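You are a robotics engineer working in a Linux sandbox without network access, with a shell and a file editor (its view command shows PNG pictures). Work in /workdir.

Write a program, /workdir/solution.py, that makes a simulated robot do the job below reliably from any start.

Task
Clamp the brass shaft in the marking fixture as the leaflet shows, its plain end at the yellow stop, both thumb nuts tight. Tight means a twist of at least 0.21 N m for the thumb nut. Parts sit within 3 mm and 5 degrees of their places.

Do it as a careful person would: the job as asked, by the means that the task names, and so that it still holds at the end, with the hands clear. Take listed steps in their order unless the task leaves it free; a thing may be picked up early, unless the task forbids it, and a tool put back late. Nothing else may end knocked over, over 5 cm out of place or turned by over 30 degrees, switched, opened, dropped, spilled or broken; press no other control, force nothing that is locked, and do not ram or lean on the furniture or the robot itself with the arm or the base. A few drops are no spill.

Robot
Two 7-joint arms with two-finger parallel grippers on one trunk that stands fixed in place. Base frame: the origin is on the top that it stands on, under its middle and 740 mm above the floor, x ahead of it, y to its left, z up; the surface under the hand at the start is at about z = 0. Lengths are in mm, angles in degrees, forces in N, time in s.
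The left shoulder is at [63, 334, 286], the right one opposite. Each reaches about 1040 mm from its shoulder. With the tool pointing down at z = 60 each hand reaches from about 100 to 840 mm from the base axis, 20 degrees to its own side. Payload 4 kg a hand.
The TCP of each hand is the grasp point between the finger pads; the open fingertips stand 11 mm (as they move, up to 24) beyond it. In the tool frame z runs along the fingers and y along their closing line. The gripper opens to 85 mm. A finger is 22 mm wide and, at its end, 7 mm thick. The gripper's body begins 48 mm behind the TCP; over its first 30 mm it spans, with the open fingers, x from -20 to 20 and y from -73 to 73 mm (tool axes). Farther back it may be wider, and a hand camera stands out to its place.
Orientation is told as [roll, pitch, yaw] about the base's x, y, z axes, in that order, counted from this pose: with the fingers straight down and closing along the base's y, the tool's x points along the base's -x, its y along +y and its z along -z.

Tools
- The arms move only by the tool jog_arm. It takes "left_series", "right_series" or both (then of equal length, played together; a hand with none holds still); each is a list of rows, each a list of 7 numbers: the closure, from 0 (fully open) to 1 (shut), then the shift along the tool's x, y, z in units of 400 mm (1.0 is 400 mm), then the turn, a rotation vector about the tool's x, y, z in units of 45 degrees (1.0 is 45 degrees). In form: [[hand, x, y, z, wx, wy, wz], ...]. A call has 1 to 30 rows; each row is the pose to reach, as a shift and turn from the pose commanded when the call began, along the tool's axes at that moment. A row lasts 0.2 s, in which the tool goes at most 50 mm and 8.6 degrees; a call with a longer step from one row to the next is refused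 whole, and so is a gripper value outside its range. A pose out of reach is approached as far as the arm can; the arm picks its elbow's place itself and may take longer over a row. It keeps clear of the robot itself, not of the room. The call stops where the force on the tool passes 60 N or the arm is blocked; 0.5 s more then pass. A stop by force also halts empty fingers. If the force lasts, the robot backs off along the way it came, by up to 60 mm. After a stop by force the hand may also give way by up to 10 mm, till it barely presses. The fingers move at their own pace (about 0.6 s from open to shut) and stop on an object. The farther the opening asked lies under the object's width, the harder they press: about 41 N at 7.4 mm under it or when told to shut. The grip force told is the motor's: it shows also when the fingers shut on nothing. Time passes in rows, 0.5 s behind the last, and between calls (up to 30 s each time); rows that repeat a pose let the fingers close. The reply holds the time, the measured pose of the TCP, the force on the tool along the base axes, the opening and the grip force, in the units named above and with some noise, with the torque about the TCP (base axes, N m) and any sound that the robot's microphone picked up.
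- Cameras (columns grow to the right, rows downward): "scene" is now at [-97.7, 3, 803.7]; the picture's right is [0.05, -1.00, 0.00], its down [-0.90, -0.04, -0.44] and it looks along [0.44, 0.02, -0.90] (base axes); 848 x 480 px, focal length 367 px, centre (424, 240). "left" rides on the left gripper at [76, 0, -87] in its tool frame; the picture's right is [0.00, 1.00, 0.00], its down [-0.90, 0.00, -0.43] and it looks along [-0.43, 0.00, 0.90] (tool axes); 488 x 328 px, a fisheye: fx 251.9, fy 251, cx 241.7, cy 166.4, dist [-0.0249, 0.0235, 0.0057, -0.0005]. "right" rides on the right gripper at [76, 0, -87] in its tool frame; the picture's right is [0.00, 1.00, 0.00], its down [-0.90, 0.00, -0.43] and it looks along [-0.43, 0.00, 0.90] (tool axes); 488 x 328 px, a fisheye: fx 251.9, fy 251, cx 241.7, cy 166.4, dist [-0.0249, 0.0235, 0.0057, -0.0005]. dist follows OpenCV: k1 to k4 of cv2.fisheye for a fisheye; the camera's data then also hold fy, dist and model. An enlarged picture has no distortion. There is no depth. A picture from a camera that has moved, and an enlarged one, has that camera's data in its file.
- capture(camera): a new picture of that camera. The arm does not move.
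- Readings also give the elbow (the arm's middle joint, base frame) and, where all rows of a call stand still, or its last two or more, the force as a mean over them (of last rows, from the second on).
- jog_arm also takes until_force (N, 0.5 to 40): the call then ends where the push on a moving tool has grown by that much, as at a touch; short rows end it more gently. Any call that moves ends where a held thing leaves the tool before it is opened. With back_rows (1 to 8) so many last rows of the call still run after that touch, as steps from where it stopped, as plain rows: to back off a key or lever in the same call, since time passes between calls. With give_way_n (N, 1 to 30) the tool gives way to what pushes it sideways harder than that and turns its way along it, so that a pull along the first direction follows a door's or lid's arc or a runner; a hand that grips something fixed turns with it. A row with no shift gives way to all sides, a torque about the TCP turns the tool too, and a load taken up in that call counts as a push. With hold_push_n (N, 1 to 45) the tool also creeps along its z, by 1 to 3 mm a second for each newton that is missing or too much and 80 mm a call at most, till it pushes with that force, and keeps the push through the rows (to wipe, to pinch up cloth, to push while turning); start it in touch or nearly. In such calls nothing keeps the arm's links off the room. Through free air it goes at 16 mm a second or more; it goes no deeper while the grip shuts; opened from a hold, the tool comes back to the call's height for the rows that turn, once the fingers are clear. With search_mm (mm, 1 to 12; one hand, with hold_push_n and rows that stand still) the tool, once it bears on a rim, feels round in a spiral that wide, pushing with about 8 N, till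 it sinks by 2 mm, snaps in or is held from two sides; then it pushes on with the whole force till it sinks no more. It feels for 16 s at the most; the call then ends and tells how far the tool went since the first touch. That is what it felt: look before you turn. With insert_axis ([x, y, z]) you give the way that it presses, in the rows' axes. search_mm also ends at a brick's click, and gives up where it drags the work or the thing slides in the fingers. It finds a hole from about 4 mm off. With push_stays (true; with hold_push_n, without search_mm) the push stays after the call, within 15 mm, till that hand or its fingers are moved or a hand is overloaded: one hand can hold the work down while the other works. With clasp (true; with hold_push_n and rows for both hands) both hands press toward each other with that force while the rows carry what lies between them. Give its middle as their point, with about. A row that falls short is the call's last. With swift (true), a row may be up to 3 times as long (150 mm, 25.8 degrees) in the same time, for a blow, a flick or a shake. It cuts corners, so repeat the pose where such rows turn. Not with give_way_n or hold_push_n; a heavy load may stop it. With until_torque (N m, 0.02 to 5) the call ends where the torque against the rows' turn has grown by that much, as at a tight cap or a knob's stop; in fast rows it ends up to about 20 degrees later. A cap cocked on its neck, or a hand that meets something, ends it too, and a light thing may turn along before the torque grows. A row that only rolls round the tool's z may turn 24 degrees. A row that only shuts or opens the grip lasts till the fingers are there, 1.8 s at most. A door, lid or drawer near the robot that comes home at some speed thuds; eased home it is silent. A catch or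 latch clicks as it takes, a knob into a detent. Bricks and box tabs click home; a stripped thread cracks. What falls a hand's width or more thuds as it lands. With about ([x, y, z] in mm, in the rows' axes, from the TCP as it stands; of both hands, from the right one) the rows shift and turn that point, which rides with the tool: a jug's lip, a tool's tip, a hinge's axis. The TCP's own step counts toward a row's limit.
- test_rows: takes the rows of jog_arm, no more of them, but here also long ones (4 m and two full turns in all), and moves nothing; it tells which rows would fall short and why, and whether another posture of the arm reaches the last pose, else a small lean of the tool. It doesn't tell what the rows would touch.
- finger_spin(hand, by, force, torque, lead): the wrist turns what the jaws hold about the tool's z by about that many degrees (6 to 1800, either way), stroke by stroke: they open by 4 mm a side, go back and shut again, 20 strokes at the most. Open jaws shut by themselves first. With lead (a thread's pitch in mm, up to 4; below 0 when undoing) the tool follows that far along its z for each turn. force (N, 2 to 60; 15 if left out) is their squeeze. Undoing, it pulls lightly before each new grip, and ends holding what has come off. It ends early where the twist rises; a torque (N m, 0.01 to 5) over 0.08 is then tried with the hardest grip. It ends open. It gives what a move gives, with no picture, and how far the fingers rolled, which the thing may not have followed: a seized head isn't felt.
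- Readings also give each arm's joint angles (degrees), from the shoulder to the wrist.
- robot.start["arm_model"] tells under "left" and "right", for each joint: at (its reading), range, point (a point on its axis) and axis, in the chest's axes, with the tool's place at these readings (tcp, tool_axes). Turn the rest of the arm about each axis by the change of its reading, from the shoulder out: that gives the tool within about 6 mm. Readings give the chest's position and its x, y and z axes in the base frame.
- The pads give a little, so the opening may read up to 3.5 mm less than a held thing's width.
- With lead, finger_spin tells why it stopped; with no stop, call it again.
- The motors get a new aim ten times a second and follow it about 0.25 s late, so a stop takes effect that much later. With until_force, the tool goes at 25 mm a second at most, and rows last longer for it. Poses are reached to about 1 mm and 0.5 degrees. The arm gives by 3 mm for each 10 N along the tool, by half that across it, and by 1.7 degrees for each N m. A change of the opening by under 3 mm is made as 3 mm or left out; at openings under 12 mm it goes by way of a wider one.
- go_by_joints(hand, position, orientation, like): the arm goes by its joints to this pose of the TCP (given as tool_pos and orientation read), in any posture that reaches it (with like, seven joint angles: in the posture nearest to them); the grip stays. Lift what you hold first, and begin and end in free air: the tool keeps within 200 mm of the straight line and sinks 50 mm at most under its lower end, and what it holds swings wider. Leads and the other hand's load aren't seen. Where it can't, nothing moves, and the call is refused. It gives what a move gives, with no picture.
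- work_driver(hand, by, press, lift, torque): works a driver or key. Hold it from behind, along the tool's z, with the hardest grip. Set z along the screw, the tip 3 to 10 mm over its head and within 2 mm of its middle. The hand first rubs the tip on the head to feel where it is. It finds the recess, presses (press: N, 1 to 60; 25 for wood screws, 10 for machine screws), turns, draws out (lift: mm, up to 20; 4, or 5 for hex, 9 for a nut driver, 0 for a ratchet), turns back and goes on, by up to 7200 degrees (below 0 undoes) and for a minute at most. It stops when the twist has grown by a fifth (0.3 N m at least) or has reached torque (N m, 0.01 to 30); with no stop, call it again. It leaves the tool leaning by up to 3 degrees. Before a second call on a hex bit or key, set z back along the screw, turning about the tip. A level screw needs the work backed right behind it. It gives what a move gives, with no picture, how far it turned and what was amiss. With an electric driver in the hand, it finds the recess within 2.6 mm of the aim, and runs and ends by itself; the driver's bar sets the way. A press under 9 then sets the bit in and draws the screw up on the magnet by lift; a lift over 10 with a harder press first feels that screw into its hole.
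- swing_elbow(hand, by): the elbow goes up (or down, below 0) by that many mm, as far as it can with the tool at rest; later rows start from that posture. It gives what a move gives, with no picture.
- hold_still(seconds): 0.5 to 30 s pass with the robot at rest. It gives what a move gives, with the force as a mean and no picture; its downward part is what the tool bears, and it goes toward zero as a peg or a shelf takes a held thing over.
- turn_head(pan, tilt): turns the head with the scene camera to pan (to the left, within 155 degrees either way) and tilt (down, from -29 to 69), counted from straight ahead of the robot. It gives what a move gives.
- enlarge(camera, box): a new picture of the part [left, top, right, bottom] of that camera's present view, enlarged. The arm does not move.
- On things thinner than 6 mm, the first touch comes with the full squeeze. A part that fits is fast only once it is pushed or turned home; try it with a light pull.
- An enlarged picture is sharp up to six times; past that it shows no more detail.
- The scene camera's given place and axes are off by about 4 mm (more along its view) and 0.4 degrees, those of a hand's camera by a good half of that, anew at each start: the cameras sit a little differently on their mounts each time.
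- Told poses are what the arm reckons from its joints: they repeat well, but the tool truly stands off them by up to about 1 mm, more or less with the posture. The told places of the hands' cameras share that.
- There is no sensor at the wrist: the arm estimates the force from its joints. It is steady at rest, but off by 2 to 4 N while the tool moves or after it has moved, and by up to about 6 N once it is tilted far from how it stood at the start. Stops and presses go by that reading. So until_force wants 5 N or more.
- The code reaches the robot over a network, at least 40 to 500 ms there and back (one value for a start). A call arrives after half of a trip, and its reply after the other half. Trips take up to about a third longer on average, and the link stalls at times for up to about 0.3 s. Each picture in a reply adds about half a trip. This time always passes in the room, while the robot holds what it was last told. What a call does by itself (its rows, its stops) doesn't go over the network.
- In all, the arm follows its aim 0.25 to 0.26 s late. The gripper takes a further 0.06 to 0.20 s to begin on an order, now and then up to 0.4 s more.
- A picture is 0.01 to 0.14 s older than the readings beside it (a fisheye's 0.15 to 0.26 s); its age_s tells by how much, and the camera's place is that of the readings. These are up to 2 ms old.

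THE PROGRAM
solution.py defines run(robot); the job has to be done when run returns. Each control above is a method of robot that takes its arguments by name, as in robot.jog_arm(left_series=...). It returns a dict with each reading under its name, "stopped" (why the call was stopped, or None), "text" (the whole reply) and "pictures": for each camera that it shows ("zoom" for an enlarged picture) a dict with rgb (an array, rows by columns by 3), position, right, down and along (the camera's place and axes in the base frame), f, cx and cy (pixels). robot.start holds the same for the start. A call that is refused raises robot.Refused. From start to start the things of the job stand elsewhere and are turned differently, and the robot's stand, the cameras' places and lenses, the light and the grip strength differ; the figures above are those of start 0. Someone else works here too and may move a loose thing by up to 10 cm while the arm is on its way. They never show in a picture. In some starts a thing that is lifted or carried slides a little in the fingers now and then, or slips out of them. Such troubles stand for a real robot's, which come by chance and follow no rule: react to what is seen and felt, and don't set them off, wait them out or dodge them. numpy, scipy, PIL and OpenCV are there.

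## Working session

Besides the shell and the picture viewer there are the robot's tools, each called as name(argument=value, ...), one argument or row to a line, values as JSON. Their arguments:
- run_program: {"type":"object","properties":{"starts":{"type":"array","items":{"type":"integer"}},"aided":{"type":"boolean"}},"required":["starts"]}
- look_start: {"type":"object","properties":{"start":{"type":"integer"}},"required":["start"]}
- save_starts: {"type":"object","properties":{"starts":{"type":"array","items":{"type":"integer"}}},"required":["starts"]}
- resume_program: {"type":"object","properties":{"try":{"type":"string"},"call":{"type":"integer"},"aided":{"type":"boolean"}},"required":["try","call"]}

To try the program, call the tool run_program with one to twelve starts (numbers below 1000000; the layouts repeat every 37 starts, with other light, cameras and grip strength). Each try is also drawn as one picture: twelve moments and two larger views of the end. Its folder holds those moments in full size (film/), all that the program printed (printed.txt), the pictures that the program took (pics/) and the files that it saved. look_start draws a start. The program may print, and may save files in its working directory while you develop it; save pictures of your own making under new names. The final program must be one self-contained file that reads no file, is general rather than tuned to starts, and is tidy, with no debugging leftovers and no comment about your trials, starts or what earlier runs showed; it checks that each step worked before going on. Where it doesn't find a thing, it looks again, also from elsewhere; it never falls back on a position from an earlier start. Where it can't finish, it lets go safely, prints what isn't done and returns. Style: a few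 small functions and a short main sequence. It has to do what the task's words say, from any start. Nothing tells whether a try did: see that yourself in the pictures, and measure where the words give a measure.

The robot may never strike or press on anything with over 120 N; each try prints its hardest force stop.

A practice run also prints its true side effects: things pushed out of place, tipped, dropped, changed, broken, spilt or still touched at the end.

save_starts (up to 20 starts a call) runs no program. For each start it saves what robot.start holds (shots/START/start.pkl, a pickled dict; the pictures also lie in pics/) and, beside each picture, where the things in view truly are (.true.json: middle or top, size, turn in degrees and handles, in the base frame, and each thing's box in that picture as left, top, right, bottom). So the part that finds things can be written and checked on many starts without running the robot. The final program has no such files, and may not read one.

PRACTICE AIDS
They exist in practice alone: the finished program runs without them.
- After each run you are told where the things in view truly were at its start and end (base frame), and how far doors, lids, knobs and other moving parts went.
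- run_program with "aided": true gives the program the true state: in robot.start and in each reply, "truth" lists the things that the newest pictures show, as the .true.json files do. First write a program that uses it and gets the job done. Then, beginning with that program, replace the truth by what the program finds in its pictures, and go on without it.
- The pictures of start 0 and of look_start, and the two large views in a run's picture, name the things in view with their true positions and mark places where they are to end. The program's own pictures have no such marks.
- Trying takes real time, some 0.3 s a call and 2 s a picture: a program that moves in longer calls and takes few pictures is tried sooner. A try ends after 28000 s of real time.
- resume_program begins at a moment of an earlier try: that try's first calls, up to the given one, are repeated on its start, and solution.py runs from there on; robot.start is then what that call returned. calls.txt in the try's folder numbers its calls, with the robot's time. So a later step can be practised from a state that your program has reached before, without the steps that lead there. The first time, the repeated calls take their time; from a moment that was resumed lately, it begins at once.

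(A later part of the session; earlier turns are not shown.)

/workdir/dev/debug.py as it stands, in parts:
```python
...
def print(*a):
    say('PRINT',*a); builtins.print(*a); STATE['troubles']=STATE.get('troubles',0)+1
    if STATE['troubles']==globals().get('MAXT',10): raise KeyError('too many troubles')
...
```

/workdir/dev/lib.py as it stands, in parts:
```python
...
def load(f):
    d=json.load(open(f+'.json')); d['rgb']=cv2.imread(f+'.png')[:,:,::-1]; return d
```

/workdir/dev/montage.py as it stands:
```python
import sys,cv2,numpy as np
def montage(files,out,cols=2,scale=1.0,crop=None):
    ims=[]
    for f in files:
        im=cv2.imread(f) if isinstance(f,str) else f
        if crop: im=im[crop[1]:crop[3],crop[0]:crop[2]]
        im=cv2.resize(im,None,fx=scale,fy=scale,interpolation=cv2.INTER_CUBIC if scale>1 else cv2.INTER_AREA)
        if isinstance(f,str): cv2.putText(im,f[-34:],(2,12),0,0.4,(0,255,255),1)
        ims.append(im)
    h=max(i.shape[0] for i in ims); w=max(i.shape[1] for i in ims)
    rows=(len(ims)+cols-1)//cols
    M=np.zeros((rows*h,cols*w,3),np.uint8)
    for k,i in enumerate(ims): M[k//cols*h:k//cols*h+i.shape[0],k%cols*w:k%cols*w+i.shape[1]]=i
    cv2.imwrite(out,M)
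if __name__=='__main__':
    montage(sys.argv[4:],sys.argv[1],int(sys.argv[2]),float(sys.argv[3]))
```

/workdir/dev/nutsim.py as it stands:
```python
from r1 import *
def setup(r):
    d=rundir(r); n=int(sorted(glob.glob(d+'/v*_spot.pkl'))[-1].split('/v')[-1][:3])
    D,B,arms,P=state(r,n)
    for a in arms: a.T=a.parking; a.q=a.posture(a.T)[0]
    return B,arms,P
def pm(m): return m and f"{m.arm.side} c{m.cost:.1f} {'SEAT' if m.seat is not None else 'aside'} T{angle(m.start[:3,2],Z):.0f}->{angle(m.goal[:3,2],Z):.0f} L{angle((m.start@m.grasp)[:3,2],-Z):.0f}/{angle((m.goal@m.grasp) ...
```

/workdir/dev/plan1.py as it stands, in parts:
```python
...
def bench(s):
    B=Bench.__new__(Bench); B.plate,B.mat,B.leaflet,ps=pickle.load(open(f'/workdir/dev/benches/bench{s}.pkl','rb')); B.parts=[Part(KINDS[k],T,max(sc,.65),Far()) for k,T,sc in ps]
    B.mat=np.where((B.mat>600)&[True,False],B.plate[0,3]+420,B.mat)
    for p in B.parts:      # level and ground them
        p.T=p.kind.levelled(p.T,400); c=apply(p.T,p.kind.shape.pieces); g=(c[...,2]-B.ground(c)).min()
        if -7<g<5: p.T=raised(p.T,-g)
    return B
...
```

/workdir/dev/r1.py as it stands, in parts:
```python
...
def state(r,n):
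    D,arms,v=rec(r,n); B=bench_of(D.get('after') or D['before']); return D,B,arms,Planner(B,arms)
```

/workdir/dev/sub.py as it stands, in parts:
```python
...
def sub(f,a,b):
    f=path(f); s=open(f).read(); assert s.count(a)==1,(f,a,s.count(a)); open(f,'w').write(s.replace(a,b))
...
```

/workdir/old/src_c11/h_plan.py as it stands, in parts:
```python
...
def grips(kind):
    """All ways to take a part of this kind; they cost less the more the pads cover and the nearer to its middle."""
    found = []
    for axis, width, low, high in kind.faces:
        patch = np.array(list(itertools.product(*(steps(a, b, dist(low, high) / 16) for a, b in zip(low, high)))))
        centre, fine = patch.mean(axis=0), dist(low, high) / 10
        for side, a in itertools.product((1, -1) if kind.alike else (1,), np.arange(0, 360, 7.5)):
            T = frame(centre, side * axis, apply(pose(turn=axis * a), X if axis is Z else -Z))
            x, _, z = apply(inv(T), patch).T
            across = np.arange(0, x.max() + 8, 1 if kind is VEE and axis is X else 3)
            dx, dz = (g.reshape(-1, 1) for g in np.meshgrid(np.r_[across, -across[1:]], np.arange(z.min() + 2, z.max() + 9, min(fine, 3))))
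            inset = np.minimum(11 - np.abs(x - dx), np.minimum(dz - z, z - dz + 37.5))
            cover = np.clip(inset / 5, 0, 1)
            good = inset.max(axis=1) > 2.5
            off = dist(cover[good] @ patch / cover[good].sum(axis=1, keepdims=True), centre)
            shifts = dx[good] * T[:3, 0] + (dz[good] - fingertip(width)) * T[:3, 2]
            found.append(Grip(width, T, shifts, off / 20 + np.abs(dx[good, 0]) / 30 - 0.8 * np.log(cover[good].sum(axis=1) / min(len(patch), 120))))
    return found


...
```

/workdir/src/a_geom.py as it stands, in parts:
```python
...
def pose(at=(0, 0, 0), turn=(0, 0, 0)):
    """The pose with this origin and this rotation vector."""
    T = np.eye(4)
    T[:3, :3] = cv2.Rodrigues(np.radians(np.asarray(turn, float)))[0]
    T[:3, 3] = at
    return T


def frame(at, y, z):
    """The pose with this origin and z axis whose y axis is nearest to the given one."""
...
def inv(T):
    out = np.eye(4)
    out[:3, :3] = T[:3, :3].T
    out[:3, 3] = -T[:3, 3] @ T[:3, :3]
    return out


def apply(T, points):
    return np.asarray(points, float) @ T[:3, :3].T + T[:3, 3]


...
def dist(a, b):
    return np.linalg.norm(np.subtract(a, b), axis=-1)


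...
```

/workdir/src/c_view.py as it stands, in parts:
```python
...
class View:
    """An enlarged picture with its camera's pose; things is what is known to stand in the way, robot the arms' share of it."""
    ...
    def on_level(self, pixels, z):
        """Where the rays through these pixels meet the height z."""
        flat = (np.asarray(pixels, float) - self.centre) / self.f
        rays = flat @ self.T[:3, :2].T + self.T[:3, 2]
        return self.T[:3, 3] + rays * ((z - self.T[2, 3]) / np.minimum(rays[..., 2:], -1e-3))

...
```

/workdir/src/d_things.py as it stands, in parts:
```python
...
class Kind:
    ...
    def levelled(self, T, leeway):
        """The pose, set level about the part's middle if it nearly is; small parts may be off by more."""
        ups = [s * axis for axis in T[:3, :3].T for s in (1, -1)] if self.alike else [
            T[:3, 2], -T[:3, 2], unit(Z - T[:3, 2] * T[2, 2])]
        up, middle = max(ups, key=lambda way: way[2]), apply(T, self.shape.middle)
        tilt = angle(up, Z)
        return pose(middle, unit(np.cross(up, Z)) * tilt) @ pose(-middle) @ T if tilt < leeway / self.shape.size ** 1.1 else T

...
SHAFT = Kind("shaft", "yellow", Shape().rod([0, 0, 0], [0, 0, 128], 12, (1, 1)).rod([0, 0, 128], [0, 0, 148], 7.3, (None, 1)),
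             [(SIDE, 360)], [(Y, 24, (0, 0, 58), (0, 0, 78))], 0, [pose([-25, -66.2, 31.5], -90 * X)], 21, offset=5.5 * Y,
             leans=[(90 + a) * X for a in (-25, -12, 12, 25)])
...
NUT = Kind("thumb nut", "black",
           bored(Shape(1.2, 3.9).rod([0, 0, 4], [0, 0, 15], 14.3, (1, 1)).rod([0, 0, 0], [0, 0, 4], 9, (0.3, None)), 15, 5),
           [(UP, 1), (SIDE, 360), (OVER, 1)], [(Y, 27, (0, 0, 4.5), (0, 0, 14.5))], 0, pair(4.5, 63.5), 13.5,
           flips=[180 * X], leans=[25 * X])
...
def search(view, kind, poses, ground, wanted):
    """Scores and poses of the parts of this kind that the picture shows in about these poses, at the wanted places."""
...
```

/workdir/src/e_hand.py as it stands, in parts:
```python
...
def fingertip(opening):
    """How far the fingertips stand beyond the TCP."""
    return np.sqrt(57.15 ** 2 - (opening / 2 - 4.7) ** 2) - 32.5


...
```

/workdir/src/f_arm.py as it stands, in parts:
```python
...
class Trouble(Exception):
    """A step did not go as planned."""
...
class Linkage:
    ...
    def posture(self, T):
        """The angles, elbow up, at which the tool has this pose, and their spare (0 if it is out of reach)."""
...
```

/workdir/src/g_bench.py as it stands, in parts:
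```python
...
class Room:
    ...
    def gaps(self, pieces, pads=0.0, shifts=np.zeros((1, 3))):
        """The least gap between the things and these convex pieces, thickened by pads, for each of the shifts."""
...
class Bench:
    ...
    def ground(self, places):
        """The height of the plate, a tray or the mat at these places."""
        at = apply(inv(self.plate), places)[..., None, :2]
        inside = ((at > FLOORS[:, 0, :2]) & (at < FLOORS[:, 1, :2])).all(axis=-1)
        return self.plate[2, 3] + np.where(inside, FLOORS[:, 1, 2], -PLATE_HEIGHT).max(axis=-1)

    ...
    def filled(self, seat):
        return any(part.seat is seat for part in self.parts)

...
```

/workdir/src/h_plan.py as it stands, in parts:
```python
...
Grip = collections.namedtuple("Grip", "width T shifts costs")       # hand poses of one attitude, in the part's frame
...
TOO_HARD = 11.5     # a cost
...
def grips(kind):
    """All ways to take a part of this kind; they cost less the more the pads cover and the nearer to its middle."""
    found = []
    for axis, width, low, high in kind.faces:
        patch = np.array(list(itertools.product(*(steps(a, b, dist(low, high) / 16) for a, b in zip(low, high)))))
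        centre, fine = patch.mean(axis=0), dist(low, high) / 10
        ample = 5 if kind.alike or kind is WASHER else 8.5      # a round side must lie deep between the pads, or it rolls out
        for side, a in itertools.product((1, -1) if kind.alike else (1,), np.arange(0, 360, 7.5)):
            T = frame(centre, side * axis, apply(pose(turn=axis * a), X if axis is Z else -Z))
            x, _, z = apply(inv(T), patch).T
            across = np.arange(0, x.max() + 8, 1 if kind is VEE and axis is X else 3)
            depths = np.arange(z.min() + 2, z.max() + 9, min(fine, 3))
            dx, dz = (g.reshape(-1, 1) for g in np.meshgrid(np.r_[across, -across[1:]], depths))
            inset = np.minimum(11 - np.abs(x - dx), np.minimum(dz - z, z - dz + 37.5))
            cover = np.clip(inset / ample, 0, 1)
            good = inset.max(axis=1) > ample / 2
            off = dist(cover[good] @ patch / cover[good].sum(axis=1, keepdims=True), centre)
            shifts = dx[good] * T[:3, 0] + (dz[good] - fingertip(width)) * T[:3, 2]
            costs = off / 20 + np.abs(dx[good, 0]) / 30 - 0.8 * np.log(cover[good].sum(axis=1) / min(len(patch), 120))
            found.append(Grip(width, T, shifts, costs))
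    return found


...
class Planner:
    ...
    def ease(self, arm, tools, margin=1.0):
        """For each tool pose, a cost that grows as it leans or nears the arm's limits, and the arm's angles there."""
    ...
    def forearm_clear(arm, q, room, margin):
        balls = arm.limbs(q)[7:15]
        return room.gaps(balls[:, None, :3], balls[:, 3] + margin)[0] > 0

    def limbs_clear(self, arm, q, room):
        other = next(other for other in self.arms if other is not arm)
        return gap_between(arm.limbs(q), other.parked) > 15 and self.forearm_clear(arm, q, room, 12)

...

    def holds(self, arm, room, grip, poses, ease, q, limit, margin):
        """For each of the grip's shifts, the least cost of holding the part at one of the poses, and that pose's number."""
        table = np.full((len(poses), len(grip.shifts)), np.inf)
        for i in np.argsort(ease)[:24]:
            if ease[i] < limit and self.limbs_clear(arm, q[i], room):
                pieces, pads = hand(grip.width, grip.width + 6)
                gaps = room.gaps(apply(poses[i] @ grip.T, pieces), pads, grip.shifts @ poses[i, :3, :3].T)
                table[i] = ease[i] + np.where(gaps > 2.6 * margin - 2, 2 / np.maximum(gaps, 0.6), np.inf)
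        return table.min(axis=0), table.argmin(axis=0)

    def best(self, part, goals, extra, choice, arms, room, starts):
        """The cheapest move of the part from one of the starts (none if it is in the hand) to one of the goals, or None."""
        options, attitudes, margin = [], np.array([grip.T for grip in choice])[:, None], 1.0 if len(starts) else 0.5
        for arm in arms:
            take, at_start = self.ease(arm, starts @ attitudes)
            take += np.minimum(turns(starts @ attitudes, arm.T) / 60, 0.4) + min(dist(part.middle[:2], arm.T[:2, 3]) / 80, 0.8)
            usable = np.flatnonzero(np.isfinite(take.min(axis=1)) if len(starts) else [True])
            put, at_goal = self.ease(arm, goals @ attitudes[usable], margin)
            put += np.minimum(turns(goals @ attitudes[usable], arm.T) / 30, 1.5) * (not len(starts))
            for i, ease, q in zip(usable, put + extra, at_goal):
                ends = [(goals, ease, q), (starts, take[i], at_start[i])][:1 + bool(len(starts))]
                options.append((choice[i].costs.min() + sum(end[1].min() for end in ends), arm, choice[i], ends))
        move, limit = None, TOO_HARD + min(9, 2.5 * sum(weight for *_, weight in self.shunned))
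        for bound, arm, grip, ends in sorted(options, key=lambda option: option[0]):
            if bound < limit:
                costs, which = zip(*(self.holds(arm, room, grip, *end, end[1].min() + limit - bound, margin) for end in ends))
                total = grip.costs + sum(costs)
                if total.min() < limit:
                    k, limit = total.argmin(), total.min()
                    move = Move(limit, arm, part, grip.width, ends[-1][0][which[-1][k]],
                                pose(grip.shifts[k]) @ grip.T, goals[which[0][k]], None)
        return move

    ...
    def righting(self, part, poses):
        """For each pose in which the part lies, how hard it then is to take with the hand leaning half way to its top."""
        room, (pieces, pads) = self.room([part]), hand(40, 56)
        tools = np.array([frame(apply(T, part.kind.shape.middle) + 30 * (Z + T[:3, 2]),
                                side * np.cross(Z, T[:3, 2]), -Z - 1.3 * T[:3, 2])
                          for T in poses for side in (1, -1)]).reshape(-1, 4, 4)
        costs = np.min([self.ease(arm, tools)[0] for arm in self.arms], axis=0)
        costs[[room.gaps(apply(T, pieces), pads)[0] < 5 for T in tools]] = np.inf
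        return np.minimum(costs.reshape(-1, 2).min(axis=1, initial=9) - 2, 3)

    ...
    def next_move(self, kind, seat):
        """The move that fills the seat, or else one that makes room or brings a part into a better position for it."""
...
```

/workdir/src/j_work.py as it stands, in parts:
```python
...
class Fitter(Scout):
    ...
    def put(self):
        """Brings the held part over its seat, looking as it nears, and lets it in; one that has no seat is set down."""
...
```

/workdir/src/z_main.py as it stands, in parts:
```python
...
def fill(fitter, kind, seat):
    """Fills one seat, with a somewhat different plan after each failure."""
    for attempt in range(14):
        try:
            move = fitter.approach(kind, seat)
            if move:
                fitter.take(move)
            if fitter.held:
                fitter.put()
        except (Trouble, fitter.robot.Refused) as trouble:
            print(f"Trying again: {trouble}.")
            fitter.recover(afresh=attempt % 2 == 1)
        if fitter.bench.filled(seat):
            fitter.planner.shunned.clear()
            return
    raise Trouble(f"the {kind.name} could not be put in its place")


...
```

View /tmp/m3.png

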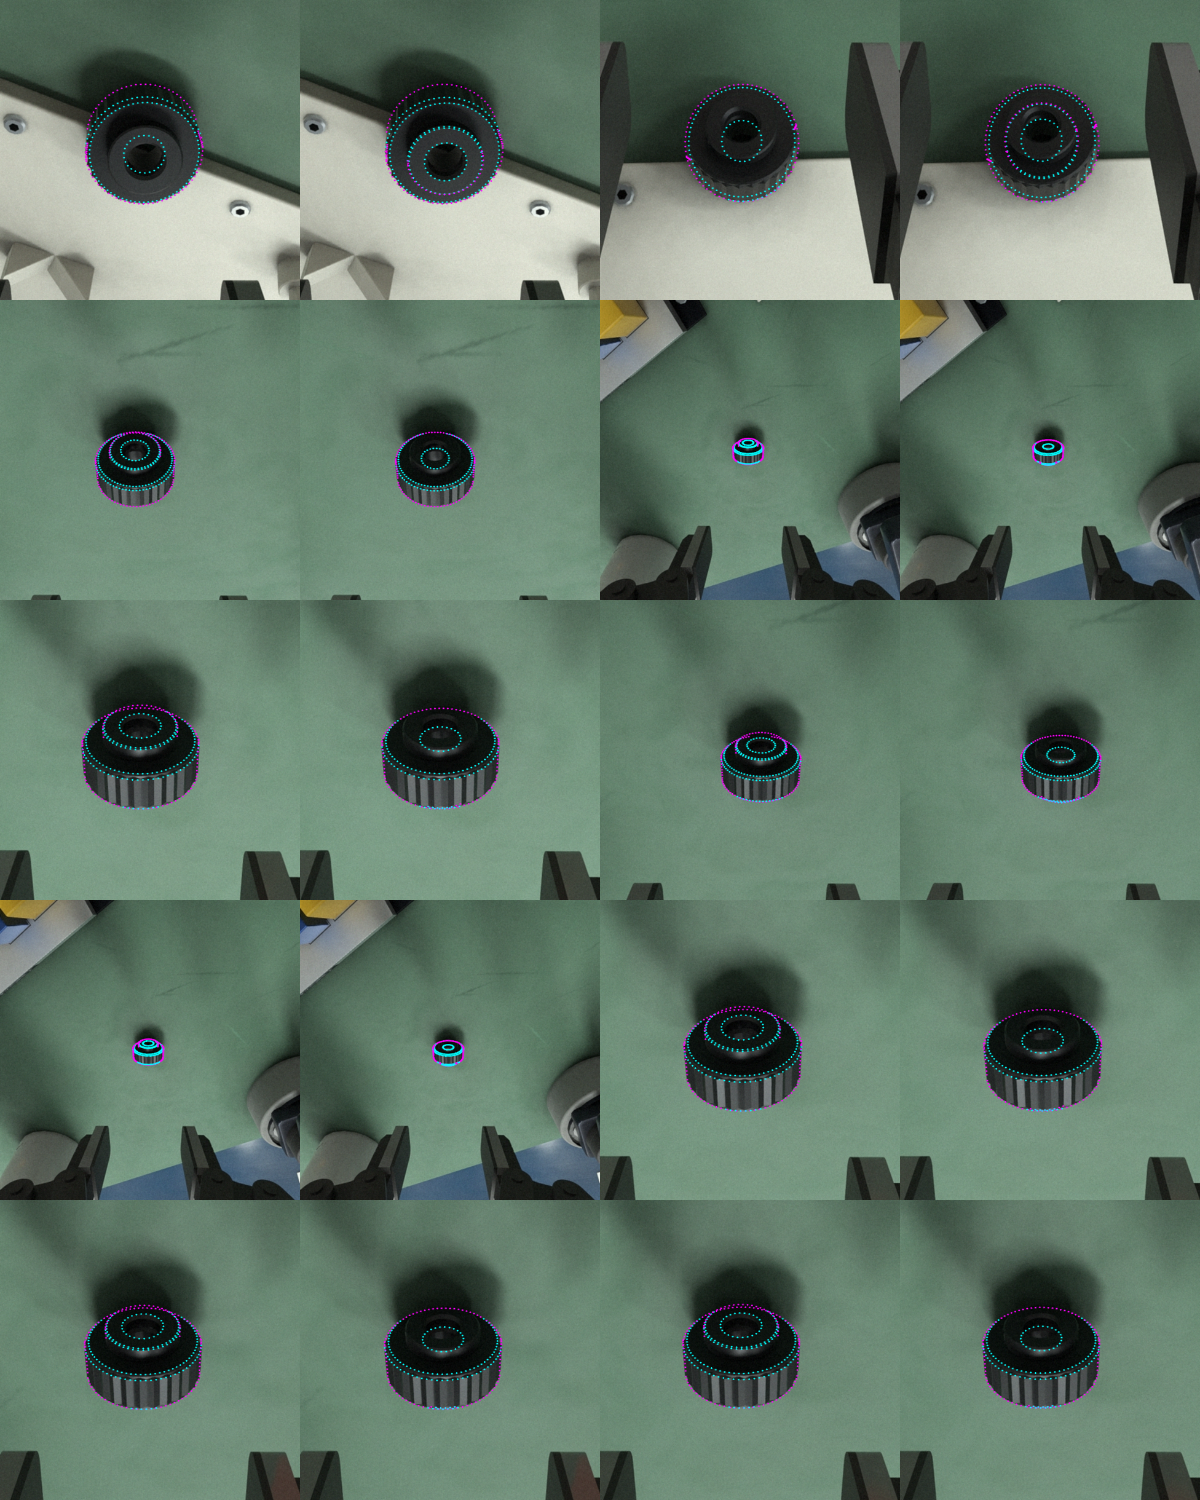

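```bash
cd /workdir; dev/py - <<'E'
from nutsim import *
B,arms,P=setup('038_start27')
d='/workdir/runs/040_start101/pics/'
v=View(load(d+'709_zoom'),[]); v.things=[]
res=search(v,NUT,NUT.lying+NUT.leaning,B.ground,lambda p:dist(p[:,:2],v.on_level(np.array(v.rgb.shape[1::-1])/2,10)[:2])<60)
s,T=max(res,key=lambda r:r[0])
nut=[p for p in B.parts if p.kind is NUT][-1]; seat=nut.seat; nut.seat=None; nut.T=NUT.levelled(T,400); nut.score=.9
print(nut.T.round(2), P.righting(nut,np.array([nut.T])))
room=P.room([nut])
t=np.array([frame(apply(nut.T, NUT.shape.middle) + 30 * (Z + nut.T[:3, 2]), side * np.cross(Z, nut.T[:3, 2]), -Z - 1.3 * nut.T[:3, 2]) for side in (1, -1)])
for a in arms:
    e,q=P.ease(a,t); print(a.side,e,[P.limbs_clear(a,qq,room) for qq in q],[P.forearm_clear(a,qq,room,12) for qq in q],q.round())
for i in range(5):
    m=P.next_move(NUT,seat); print(pm(m),m.goal[:3,2].round(2)); nut.T=m.goal
    if m.seat is not None: break
E
```

```text
[[ -0.5  -0.   -0.9 143.7]
 [ -0.9  -0.    0.5 115. ]
 [ -0.    1.    0.   16.2]
 [  0.    0.    0.    1. ]] [-0.1]
left [inf inf] [np.True_, np.True_] [np.True_, np.True_] [[ 166.   63.   16.  156.   97.   27. -231.]
 [ 166.   63.   16.  156.   97.   27.  -51.]]
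right [2.4 1.9] [np.False_, np.False_] [np.False_, np.False_] [[ 109.   66.    7.   69.   29.   86. -146.]
 [ 109.   66.    7.   69.   29.   86.   34.]]
right c2.2 aside T90->90 L0/0 at [136. 126.] [ 0.5 -0.9  0. ]
right c-0.4 aside T90->0 L45/45 at [140. 140.] [0. 0. 1.]
right c2.6 SEAT T0->0 L0/0 at [309. 246.] [0. 0. 1.]
```

```bash
cd /workdir; tail -32 runs/040_start101/calls.txt | tr '\n' ';'; ls runs/040_start101/film; cd runs/040_start101; ../../dev/py ../../dev/montage.py /tmp/m4.png 3 0.6 pics/968_zoom.png pics/976_zoom.png pics/986_zoom.png $(ls film/* | tail -3)
```

```text
911 1364.1 s jog_arm;912 1365.7 s jog_arm;913 1366.8 s hold_still;914 1366.8 s enlarge;915 1368.2 s test_rows;916 1369.0 s jog_arm;917 1370.1 s hold_still;918 1370.1 s enlarge;919 1371.7 s test_rows;920 1372.8 s jog_arm;921 1373.8 s hold_still;922 1373.9 s enlarge;923 1376.1 s jog_arm;924 1376.9 s jog_arm;925 1377.7 s jog_arm;926 1378.5 s jog_arm;927 1380.7 s jog_arm;928 1382.1 s jog_arm;929 1383.7 s jog_arm;930 1384.9 s jog_arm;931 1386.0 s hold_still;932 1386.0 s enlarge;933 1387.7 s jog_arm;934 1388.8 s hold_still;935 1388.8 s test_rows;936 1390.2 s jog_arm;937 1391.3 s hold_still;938 1391.4 s test_rows;939 1395.5 s jog_arm;940 1397.1 s swing_elbow;941 1400.3 s go_by_joints;942 1401.7 s jog_arm;00_0s.png
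01_34s.png
02_98s.png
03_148s.png
04_238s.png
05_329s.png
06_508s.png
07_662s.png
08_905s.png
09_1016s.png
10_1251s.png
11_1402s.png
```

View /workdir/runs/040_start101/film.png

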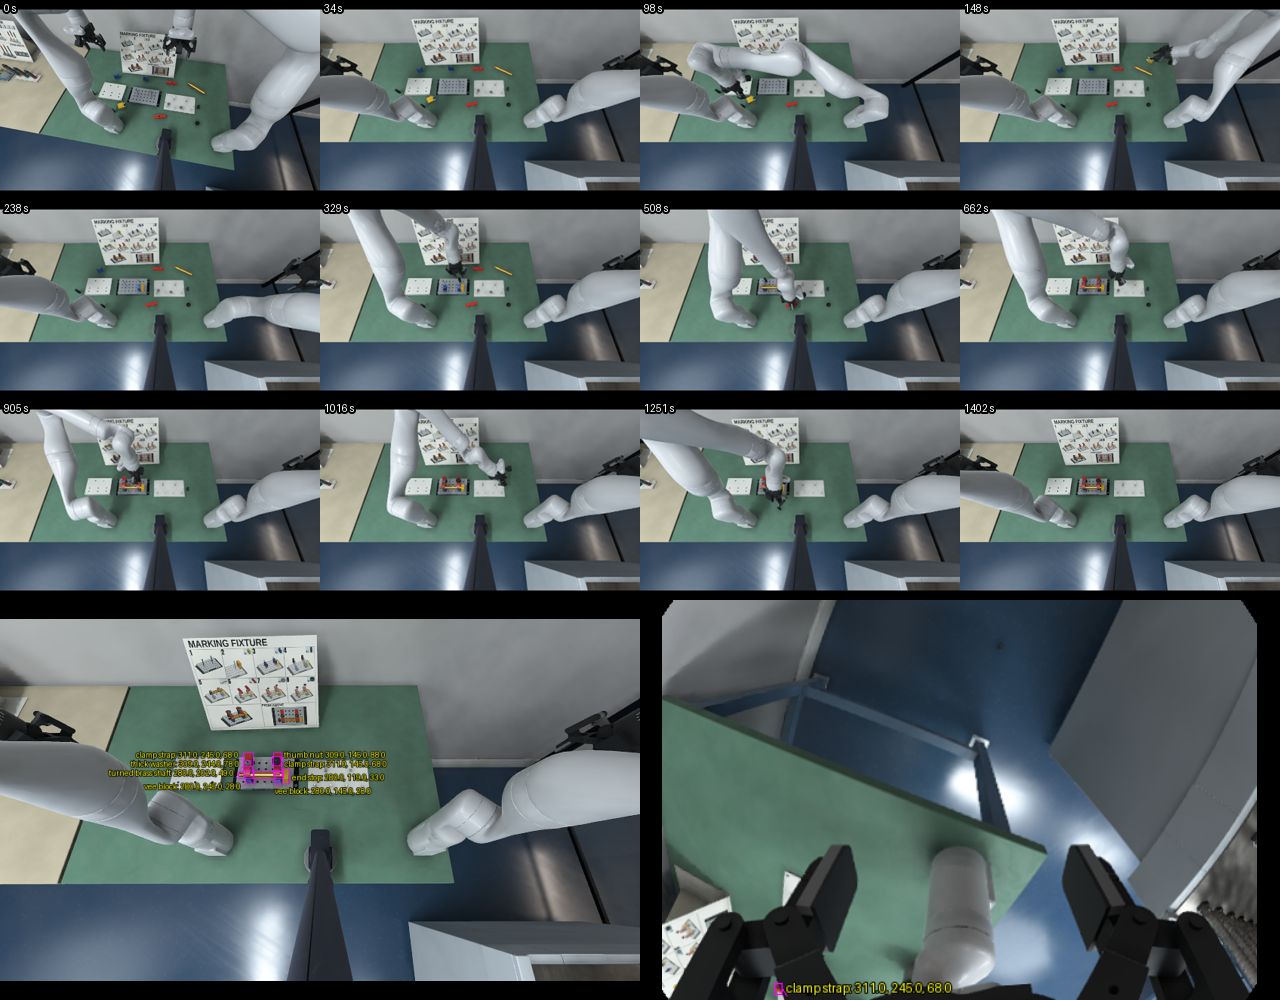

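```bash
cd /workdir; cat dev/sub.py; dev/py - <<'E'
from sub import *
sub('h','''        costs = np.min([self.ease(arm, tools)[0] for arm in self.arms], axis=0)
        costs[[room.gaps(apply(T, pieces), pads)[0] < 5 for T in tools]] = np.inf
''','''        costs = np.min([[cost if np.isfinite(cost) and self.limbs_clear(arm, q, room) else np.inf
                         for cost, q in zip(*self.ease(arm, tools))] for arm in self.arms], axis=0)
        costs[[room.gaps(apply(T, pieces), pads)[0] < 5 for T in tools]] = np.inf
''')
sub('z','''            if fitter.held:
                fitter.put()
''','''            if fitter.held:
                fitter.put()
            if attempt % 4 == 3 and not fitter.bench.filled(seat):
                raise Trouble(f"the {kind.name} is still not in its place")
''')
sub('z','range(14)','range(18)')
E
grep -n "FILL shaft" -A16 runs/027_start24/log.txt | cut -c1-200; cat runs/040_start505/printed.txt | uniq -c; cat runs/040_start404/printed.txt runs/040_start606/printed.txt runs/040_start303/printed.txt runs/040_start202/printed.txt | cut -c1-170
```

```text
import glob
def path(f):
    if f.startswith('/'): return f
    return '/workdir/'+f if '/' in f else glob.glob(f'/workdir/src/{f}_*.py')[0]
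def sub(f,a,b):
    f=path(f); s=open(f).read(); assert s.count(a)==1,(f,a,s.count(a)); open(f,'w').write(s.replace(a,b))
def between(f,a,b,new):
    """replace from the start of a up to (not including) b"""
    f=path(f); s=open(f).read(); assert s.count(a)==1,(f,a,s.count(a)); i=s.index(a); j=s.index(b,i+len(a)) if b else len(s); open(f,'w').write(s[:i]+new+s[j:])
194:[748s c388] FILL shaft
195-[748s c388] plan shaft(230.4 -290.9 11.7 T90 s0.76) seat left w24 c4.5 L7/8 TRUE[-1.4  0.9  0.3]T73
196-[759s c391] go_by_joints stopped: None |  [161.6, 558.2, 329.1] [161.4, -557.9, 332.7]
197-[775s c397] v071_spot washer(240.9 -343.0 14.3 T25 s0.90) shaft(226.6 -289.6 13.3 T90 s0.72) washer(193.4 -404.9 10.1 T0 s0.64) lack []
198-[775s c397] plan shaft(226.6 -289.6 13.3 T90 s0.72) seat left w24 c2.3 L0/0 TRUE[ 2.4 -0.4 -1.3]T73
199-[782s c400] v072_spot shaft(225.9 -289.5 14.6 T90 s0.71) washer(238.8 -342.0 14.2 T24 s0.39) lack ['washer']
200-[782s c400] plan shaft(225.9 -289.5 14.6 T90 s0.71) seat left w24 c2.0 L0/0 TRUE[ 3.1 -0.5 -2.6]T73
201-[785s c402] settle 2 [-0.1 -0.1  0. ] 0.0
202-[788s c404] touch left -0.4 moved [-0.1  0.7 -5.9] dF [ 1.2  0.1 -1.1]
203-[790s c405]   grip 30 -> 16 w 23.8 moved [-0.1 -0.2  0.9] dF [-0.2  0.1  2.5]
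204-[792s c408] v073_hold slip (0.5 0.7 0.1 | -0.0 -0.0 0.1) a0.62 w23.8 plate (0.0 0.0 0.0 | 0.0 0.0 0.0) shaft(225.6 -288.9 58.7 T90 s0.71) seat left w24 c1.9 L0/0 TRUE[ 3.4 -0.1 -2.7]T74
205-[792s c408] took w 23.8
206-[798s c411] v074_hold slip (-0.7 1.5 -0.4 | -0.0 0.0 -0.0) a0.80 w23.8 plate (-3.5 -0.9 0.3 | 0.0 0.0 -0.3) shaft(229.0 -141.7 106.8 T90 s0.71) seat left w24 c0.4 L0/0 TRUE[ 3.   1.7 -2.8]T74
207-[801s c414] v075_hold slip (-0.2 -0.2 0.2 | 0.1 0.1 0.1) a0.73 w23.8 plate (0.0 -0.1 -0.0 | 0.0 0.0 -0.0) shaft(227.3 -142.8 76.5 T90 s0.71) seat left w24 c0.4 L0/0 TRUE[ 2.7  1.8 -2.5]T74
208-[806s c418] settle 4 [ 0.3 -0.8  0.1] 0.1
209-[808s c419] touch left 0.2 moved [ -0.4   0.6 -17.9] dF [ 0.1 -0.4  1.9]
210-[811s c420] touch left 4.4 moved [-0.1 -7.   0.2] dF [ 1.2  1.  -1.5]
     14 Trying again: no way was found to bring the shaft to its place.
      1 Stopped, as the shaft could not be put in its place. Not fitted: shaft, strap, strap, washer, washer, thumb nut, thumb nut.
Trying again: no way was found to bring the shaft to its place.
Trying again: no way was found to bring the shaft to its place.
The shaft is clamped and both thumb nuts are tight.
Trying again: the left arm did not arrive (stopped in row 3 (left hand): the held thing left the tool; the commanded pose is now the measured one).
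Trying again: no way was found to bring the washer to its place.
Trying again: no way was found to bring the washer to its place.
The shaft is clamped and both thumb nuts are tight.
Trying again: the end stop could not be made out.
Trying again: the end stop could not be made out.
The shaft is clamped and both thumb nuts are tight.
The shaft is clamped and both thumb nuts are tight.
```

```bash
cd /workdir; cat > /tmp/t1.py <<'E'
from nutsim import *
for n in (70,71,72):
    try: D,B,arms,P=state('027_start24',n)
    except Exception as e: print(n,e); continue
    for a in arms: a.T=a.parking; a.q=a.posture(a.T)[0]
    sh=[p for p in B.parts if p.kind is SHAFT][0]
    T0=sh.T
    for dy,dz in ((0,0),(-1.5,0),(1.5,0),(0,-1.5),(0,1.5),(-3,-1),(3,-1)):
        sh.T=pose([0,dy,dz])@T0; sh.score=.75
        out=[]
        for w in (0,1,4):
            P.shunned=[(arms[0],arms[0].T,w)] if w else []
            try: m=P.next_move(SHAFT,SHAFT.seats[0]); out.append(pm(m)+m.part.kind.name+f' d{apply(inv(m.grasp),SHAFT.shape.middle)[2]-fingertip(24):.1f}')
            except Trouble as e: out.append('NO')
        print(n,pp(sh),out)
E
dev/py /tmp/t1.py
```

```text
70 [Errno 2] No such file or directory: '/workdir/runs/027_start24/state_c70.pkl'
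71 [Errno 2] No such file or directory: '/workdir/runs/027_start24/state_c71.pkl'
72 [Errno 2] No such file or directory: '/workdir/runs/027_start24/state_c72.pkl'
```

```bash
cd /workdir; dev/py - < /tmp/t1.py
```

```text
70 shaft(230.9 -290.9 11.6 T90 s0.75) ['NO', 'NO', 'NO']
70 shaft(230.9 -292.4 11.6 T90 s0.75) ['NO', 'NO', 'NO']
70 shaft(230.9 -289.4 11.6 T90 s0.75) ['NO', 'NO', 'NO']
70 shaft(230.9 -290.9 10.1 T90 s0.75) ['NO', 'NO', 'NO']
70 shaft(230.9 -290.9 13.1 T90 s0.75) ['left c5.1 SEAT T90->90 L7/8 at [ 231. -216.]shaft d-5.6', 'left c5.1 SEAT T90->90 L7/8 at [ 231. -216.]shaft d-5.6', 'left c5.1 SEAT T90->90 L7/8 at [ 231. -216.]shaft d-5.6']
70 shaft(230.9 -293.9 10.6 T90 s0.75) ['NO', 'NO', 'NO']
70 shaft(230.9 -287.9 10.6 T90 s0.75) ['NO', 'NO', 'NO']
71 shaft(227.1 -289.6 13.2 T90 s0.75) ['left c5.4 SEAT T90->90 L7/8 at [ 231. -216.]shaft d-5.6', 'left c5.4 SEAT T90->90 L7/8 at [ 231. -216.]shaft d-5.6', 'left c5.4 SEAT T90->90 L7/8 at [ 231. -216.]shaft d-5.6']
71 shaft(227.1 -291.1 13.2 T90 s0.75) ['left c4.8 SEAT T90->90 L7/8 at [ 231. -216.]shaft d-5.6', 'left c4.8 SEAT T90->90 L7/8 at [ 231. -216.]shaft d-5.6', 'left c4.8 SEAT T90->90 L7/8 at [ 231. -216.]shaft d-5.6']
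71 shaft(227.1 -288.1 13.2 T90 s0.75) ['left c7.6 SEAT T90->90 L8/17 at [ 231. -216.]shaft d-4.0', 'left c7.6 SEAT T90->90 L8/17 at [ 231. -216.]shaft d-4.0', 'left c7.6 SEAT T90->90 L8/17 at [ 231. -216.]shaft d-4.0']
71 shaft(227.1 -289.6 11.7 T90 s0.75) ['left c4.2 aside T25->0 L10/15 at [ 100. -220.]washer d-69.8', 'left c4.2 aside T25->0 L10/15 at [ 100. -220.]washer d-69.8', 'left c4.2 aside T25->0 L10/15 at [ 100. -220.]washer d-69.8']
71 shaft(227.1 -289.6 14.7 T90 s0.75) ['left c3.7 SEAT T90->90 L0/0 at [ 231. -216.]shaft d-6.0', 'left c3.7 SEAT T90->90 L0/0 at [ 231. -216.]shaft d-6.0', 'left c3.7 SEAT T90->90 L0/0 at [ 231. -216.]shaft d-6.0']
71 shaft(227.1 -292.6 12.2 T90 s0.75) ['left c4.3 aside T25->0 L10/15 at [ 100. -220.]washer d-69.8', 'left c4.3 aside T25->0 L10/15 at [ 100. -220.]washer d-69.8', 'left c4.3 aside T25->0 L10/15 at [ 100. -220.]washer d-69.8']
71 shaft(227.1 -286.6 12.2 T90 s0.75) ['NO', 'NO', 'NO']
72 shaft(226.4 -289.5 14.5 T90 s0.75) ['left c3.8 SEAT T90->90 L0/0 at [ 231. -216.]shaft d-6.0', 'left c3.8 SEAT T90->90 L0/0 at [ 231. -216.]shaft d-6.0', 'left c3.8 SEAT T90->90 L0/0 at [ 231. -216.]shaft d-6.0']
72 shaft(226.4 -291.0 14.5 T90 s0.75) ['left c3.4 SEAT T90->90 L0/0 at [ 231. -216.]shaft d-6.0', 'left c3.4 SEAT T90->90 L0/0 at [ 231. -216.]shaft d-6.0', 'left c3.4 SEAT T90->90 L0/0 at [ 231. -216.]shaft d-6.0']
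72 shaft(226.4 -288.0 14.5 T90 s0.75) ['left c5.3 SEAT T90->90 L0/0 at [ 231. -216.]shaft d-6.0', 'left c5.3 SEAT T90->90 L0/0 at [ 231. -216.]shaft d-6.0', 'left c5.3 SEAT T90->90 L0/0 at [ 231. -216.]shaft d-6.0']
72 shaft(226.4 -289.5 13.0 T90 s0.75) ['left c5.7 SEAT T90->90 L8/8 at [ 231. -216.]shaft d-5.6', 'left c5.7 SEAT T90->90 L8/8 at [ 231. -216.]shaft d-5.6', 'left c5.7 SEAT T90->90 L8/8 at [ 231. -216.]shaft d-5.6']
72 shaft(226.4 -289.5 16.0 T90 s0.75) ['left c3.4 SEAT T90->90 L0/0 at [ 231. -216.]shaft d-6.0', 'left c3.4 SEAT T90->90 L0/0 at [ 231. -216.]shaft d-6.0', 'left c3.4 SEAT T90->90 L0/0 at [ 231. -216.]shaft d-6.0']
72 shaft(226.4 -292.5 13.5 T90 s0.75) ['left c4.6 SEAT T90->90 L8/8 at [ 231. -216.]shaft d-5.6', 'left c4.6 SEAT T90->90 L8/8 at [ 231. -216.]shaft d-5.6', 'left c4.6 SEAT T90->90 L8/8 at [ 231. -216.]shaft d-5.6']
72 shaft(226.4 -286.5 13.5 T90 s0.75) ['left c4.1 aside T24->0 L9/15 at [ 100. -200.]washer d-69.8', 'left c4.1 aside T24->0 L9/15 at [ 100. -200.]washer d-69.8', 'left c4.1 aside T24->0 L9/15 at [ 100. -200.]washer d-69.8']
```

```bash
cd /workdir; dev/py - <<'E'
from sub import *
sub('h','''            good = inset.max(axis=1) > ample / 2
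''','''            good = inset.max(axis=1) > 2.5
''')
sub('h','''            found.append(Grip(width, T, shifts, costs))
''','''            found.append(Grip(width, T, shifts, costs + 8 * (cover[good].max(axis=1) <= 0.5)))
''')
sub('h','def holds(self, arm, room, grip, poses, ease, q, limit, margin):','def holds(self, arm, room, grip, poses, ease, q, limit, least):')
sub('h','np.where(gaps > 2.6 * margin - 2, 2','np.where(gaps > least, 2')
sub('h','''        move, limit = None, TOO_HARD + min(9, 2.5 * sum(weight for *_, weight in self.shunned))
''','''        need = min(9, 2.5 * sum(weight for *_, weight in self.shunned))     # after failures, harder and tighter moves will do
        move, limit, least = None, TOO_HARD + need, (0.6 if len(starts) else -0.7) - max(0, need - 5)
''')
sub('h','end[1].min() + limit - bound, margin)','end[1].min() + limit - bound, least)')
E
dev/py - < /tmp/t1.py | cut -c1-250
dev/py - <<'E'
from nutsim import *
B,arms,P=setup('038_start27')
nut=[p for p in B.parts if p.kind is NUT][-1]; seat=nut.seat; nut.seat=None; nut.score=.9
rng=np.random.default_rng(0)
for k in range(8):
    xy=[(140,115),(140,260),(460,-80),(440,-220),(300,-240),(150,-100),(450,420),(200,560)][k]
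    nut.T=pose([*xy,B.ground(np.array([*xy,0.]))],Z*rng.uniform(0,360))@NUT.rests[1+k%2]
    out=[];t0=time.time()
    for i in range(6):
        try: m=P.next_move(NUT,seat)
        except Trouble as e: out.append('NO'); break
        out.append(pm(m)); nut.T=m.goal
        if m.seat is not None: break
    print(xy,out,round(time.time()-t0,1))
E
```

```text
70 shaft(230.9 -290.9 11.6 T90 s0.75) ['NO', 'left c12.9 SEAT T90->90 L7/8 at [ 231. -216.]shaft d-3.6', 'left c6.0 SEAT T90->90 L0/0 at [ 231. -216.]shaft d-6.0']
70 shaft(230.9 -292.4 11.6 T90 s0.75) ['NO', 'left c12.9 SEAT T90->90 L7/8 at [ 231. -216.]shaft d-3.6', 'left c6.0 SEAT T90->90 L0/0 at [ 231. -216.]shaft d-6.0']
70 shaft(230.9 -289.4 11.6 T90 s0.75) ['NO', 'left c12.8 SEAT T90->90 L8/8 at [ 231. -216.]shaft d-2.0', 'left c6.0 SEAT T90->90 L0/0 at [ 231. -216.]shaft d-6.0']
70 shaft(230.9 -290.9 10.1 T90 s0.75) ['NO', 'NO', 'left c6.5 SEAT T90->90 L8/8 at [ 231. -216.]shaft d-4.0']
70 shaft(230.9 -290.9 13.1 T90 s0.75) ['left c5.1 SEAT T90->90 L7/8 at [ 231. -216.]shaft d-5.6', 'left c5.1 SEAT T90->90 L7/8 at [ 231. -216.]shaft d-5.6', 'left c5.1 SEAT T90->90 L7/8 at [ 231. -216.]shaft d-5.6']
70 shaft(230.9 -293.9 10.6 T90 s0.75) ['NO', 'NO', 'left c6.0 SEAT T90->90 L0/0 at [ 231. -216.]shaft d-6.0']
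70 shaft(230.9 -287.9 10.6 T90 s0.75) ['NO', 'NO', 'left c6.0 SEAT T90->90 L0/0 at [ 231. -216.]shaft d-6.0']
71 shaft(227.1 -289.6 13.2 T90 s0.75) ['left c5.4 SEAT T90->90 L7/8 at [ 231. -216.]shaft d-5.6', 'left c5.4 SEAT T90->90 L7/8 at [ 231. -216.]shaft d-5.6', 'left c5.4 SEAT T90->90 L7/8 at [ 231. -216.]shaft d-5.6']
71 shaft(227.1 -291.1 13.2 T90 s0.75) ['left c4.8 SEAT T90->90 L7/8 at [ 231. -216.]shaft d-5.6', 'left c4.8 SEAT T90->90 L7/8 at [ 231. -216.]shaft d-5.6', 'left c4.8 SEAT T90->90 L7/8 at [ 231. -216.]shaft d-5.6']
71 shaft(227.1 -288.1 13.2 T90 s0.75) ['left c7.6 SEAT T90->90 L8/17 at [ 231. -216.]shaft d-4.0', 'left c7.6 SEAT T90->90 L8/17 at [ 231. -216.]shaft d-4.0', 'left c5.9 SEAT T90->90 L0/0 at [ 231. -216.]shaft d-8.0']
71 shaft(227.1 -289.6 11.7 T90 s0.75) ['left c4.2 aside T25->0 L10/15 at [ 100. -220.]washer d-69.8', 'left c13.5 SEAT T90->90 L7/8 at [ 231. -216.]shaft d-3.6', 'left c6.0 SEAT T90->90 L0/0 at [ 231. -216.]shaft d-6.0']
71 shaft(227.1 -289.6 14.7 T90 s0.75) ['left c3.7 SEAT T90->90 L0/0 at [ 231. -216.]shaft d-6.0', 'left c3.7 SEAT T90->90 L0/0 at [ 231. -216.]shaft d-6.0', 'left c3.7 SEAT T90->90 L0/0 at [ 231. -216.]shaft d-6.0']
71 shaft(227.1 -292.6 12.2 T90 s0.75) ['left c4.3 aside T25->0 L10/15 at [ 100. -220.]washer d-69.8', 'left c11.7 SEAT T90->90 L0/0 at [ 231. -216.]shaft d-4.0', 'left c5.9 SEAT T90->90 L0/0 at [ 231. -216.]shaft d-8.0']
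71 shaft(227.1 -286.6 12.2 T90 s0.75) ['NO', 'NO', 'left c5.9 SEAT T90->90 L0/0 at [ 231. -216.]shaft d-8.0']
72 shaft(226.4 -289.5 14.5 T90 s0.75) ['left c3.8 SEAT T90->90 L0/0 at [ 231. -216.]shaft d-6.0', 'left c3.8 SEAT T90->90 L0/0 at [ 231. -216.]shaft d-6.0', 'left c3.8 SEAT T90->90 L0/0 at [ 231. -216.]shaft d-6.0']
72 shaft(226.4 -291.0 14.5 T90 s0.75) ['left c3.4 SEAT T90->90 L0/0 at [ 231. -216.]shaft d-6.0', 'left c3.4 SEAT T90->90 L0/0 at [ 231. -216.]shaft d-6.0', 'left c3.4 SEAT T90->90 L0/0 at [ 231. -216.]shaft d-6.0']
72 shaft(226.4 -288.0 14.5 T90 s0.75) ['left c5.3 SEAT T90->90 L0/0 at [ 231. -216.]shaft d-6.0', 'left c5.3 SEAT T90->90 L0/0 at [ 231. -216.]shaft d-6.0', 'left c5.3 SEAT T90->90 L0/0 at [ 231. -216.]shaft d-6.0']
72 shaft(226.4 -289.5 13.0 T90 s0.75) ['left c5.7 SEAT T90->90 L8/8 at [ 231. -216.]shaft d-5.6', 'left c5.7 SEAT T90->90 L8/8 at [ 231. -216.]shaft d-5.6', 'left c5.7 SEAT T90->90 L8/8 at [ 231. -216.]shaft d-5.6']
72 shaft(226.4 -289.5 16.0 T90 s0.75) ['left c3.4 SEAT T90->90 L0/0 at [ 231. -216.]shaft d-6.0', 'left c3.4 SEAT T90->90 L0/0 at [ 231. -216.]shaft d-6.0', 'left c3.4 SEAT T90->90 L0/0 at [ 231. -216.]shaft d-6.0']
72 shaft(226.4 -292.5 13.5 T90 s0.75) ['left c4.6 SEAT T90->90 L8/8 at [ 231. -216.]shaft d-5.6', 'left c4.6 SEAT T90->90 L8/8 at [ 231. -216.]shaft d-5.6', 'left c4.6 SEAT T90->90 L8/8 at [ 231. -216.]shaft d-5.6']
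72 shaft(226.4 -286.5 13.5 T90 s0.75) ['left c4.1 aside T24->0 L9/15 at [ 100. -200.]washer d-69.8', 'left c13.7 aside T90->90 L7/8 at [416. 217.]shaft d-2.0', 'left c5.9 SEAT T90->90 L0/0 at [ 231. -216.]shaft d-8.0']
(140, 115) ['right c2.2 aside T90->90 L0/0 at [148. 120.]', 'left c0.2 aside T90->0 L53/38 at [460. -80.]', 'left c2.4 SEAT T0->0 L0/0 at [309. 246.]'] 1.7
(140, 260) ['right c0.1 aside T180->90 L60/30 at [133. 124.]', 'right c-0.4 aside T90->0 L45/45 at [140. 140.]', 'right c2.6 SEAT T0->0 L0/0 at [309. 246.]'] 1.5
(460, -80) ['right c-0.3 aside T90->0 L45/45 at [460. -80.]', 'left c2.4 SEAT T0->0 L0/0 at [309. 246.]'] 0.8
(440, -220) ['left c0.5 aside T180->90 L60/30 at [ 460. -152.]', 'right c-0.3 aside T90->0 L45/45 at [ 460. -120.]', 'left c2.4 SEAT T0->0 L0/0 at [309. 246.]'] 1.6
(300, -240) ['right c2.3 aside T90->90 L8/8 at [ 364. -266.]', 'right c-0.2 aside T90->0 L30/60 at [460. -80.]', 'left c2.4 SEAT T0->0 L0/0 at [309. 246.]'] 1.5
(150, -100) ['left c1.0 aside T180->90 L60/30 at [460. -72.]', 'right c-0.3 aside T90->0 L45/45 at [460. -80.]', 'left c2.4 SEAT T0->0 L0/0 at [309. 246.]'] 1.5
(450, 420) ['left c0.0 aside T90->0 L45/45 at [460. -80.]', 'left c2.4 SEAT T0->0 L0/0 at [309. 246.]'] 0.7
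(200, 560) ['left c1.1 aside T180->90 L45/45 at [456. -74.]', 'right c-0.3 aside T90->0 L30/60 at [460. -80.]', 'left c2.4 SEAT T0->0 L0/0 at [309. 246.]'] 1.4
```

```bash
cd /workdir/runs/040_start303; awk '$4=="enlarge"||$4=="capture"{printf "%s:%s ",$1,$2}' calls.txt | cut -c1-900; cd pics; ls *zoom.png | head -70 | tr '\n' ' '; ../../../dev/py ../../../dev/montage.py /tmp/m5.png 8 0.3 $(ls *zoom.png | sed -n '16,71p')
```

```text
6:12.8 13:29.7 16:34.0 17:34.5 18:35.1 19:35.6 20:36.1 21:36.7 22:37.2 23:37.7 29:53.0 33:61.4 34:61.9 35:62.4 36:63.0 37:63.5 38:64.0 39:64.5 41:80.9 43:83.9 49:99.9 60:125.7 67:140.7 73:153.2 79:166.8 85:178.9 91:192.3 97:204.2 103:217.6 109:231.6 115:244.8 121:256.8 127:269.7 133:281.4 139:295.2 145:309.3 151:325.0 159:339.7 166:353.0 170:359.6 177:369.9 183:382.2 187:388.9 194:398.9 200:410.4 204:416.7 210:425.3 216:437.0 220:443.4 227:453.3 234:467.0 238:473.6 245:484.0 255:506.2 256:506.7 257:507.3 258:507.8 259:508.3 260:508.9 261:509.4 263:525.0 265:527.6 271:543.5 277:553.2 281:561.9 291:579.7 295:589.4 298:592.9 305:608.6 316:631.5 320:640.2 330:656.6 335:665.4 338:669.2 345:680.0 357:704.6 361:713.5 368:725.1 372:730.5 375:734.8 384:747.3 390:755.0 394:764.2 404:778.3 408:784.4 411:787.9 416:796.0 421:803.5 425:808.9 435:822.6 439:829.1 442:832.7 448:842.2 454:850.5 459:858.8 
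007_zoom.png 017_zoom.png 023_zoom.png 024_zoom.png 025_zoom.png 026_zoom.png 027_zoom.png 028_zoom.png 036_zoom.png 042_zoom.png 043_zoom.png 044_zoom.png 045_zoom.png 046_zoom.png 047_zoom.png 050_zoom.png 052_zoom.png 060_zoom.png 074_zoom.png 083_zoom.png 090_zoom.png 097_zoom.png 104_zoom.png 111_zoom.png 118_zoom.png 125_zoom.png 132_zoom.png 139_zoom.png 146_zoom.png 153_zoom.png 159_zoom.png 166_zoom.png 173_zoom.png 180_zoom.png 188_zoom.png 196_zoom.png 200_zoom.png 208_zoom.png 214_zoom.png 219_zoom.png 226_zoom.png 233_zoom.png 237_zoom.png 243_zoom.png 250_zoom.png 254_zoom.png 261_zoom.png 269_zoom.png 273_zoom.png 281_zoom.png 292_zoom.png 293_zoom.png 294_zoom.png 295_zoom.png 296_zoom.png 297_zoom.png 299_zoom.png 301_zoom.png 308_zoom.png 314_zoom.png 319_zoom.png 329_zoom.png 333_zoom.png 337_zoom.png 344_zoom.png 356_zoom.png 360_zoom.png 371_zoom.png 376_zoom.png 379_zoom.png 
```

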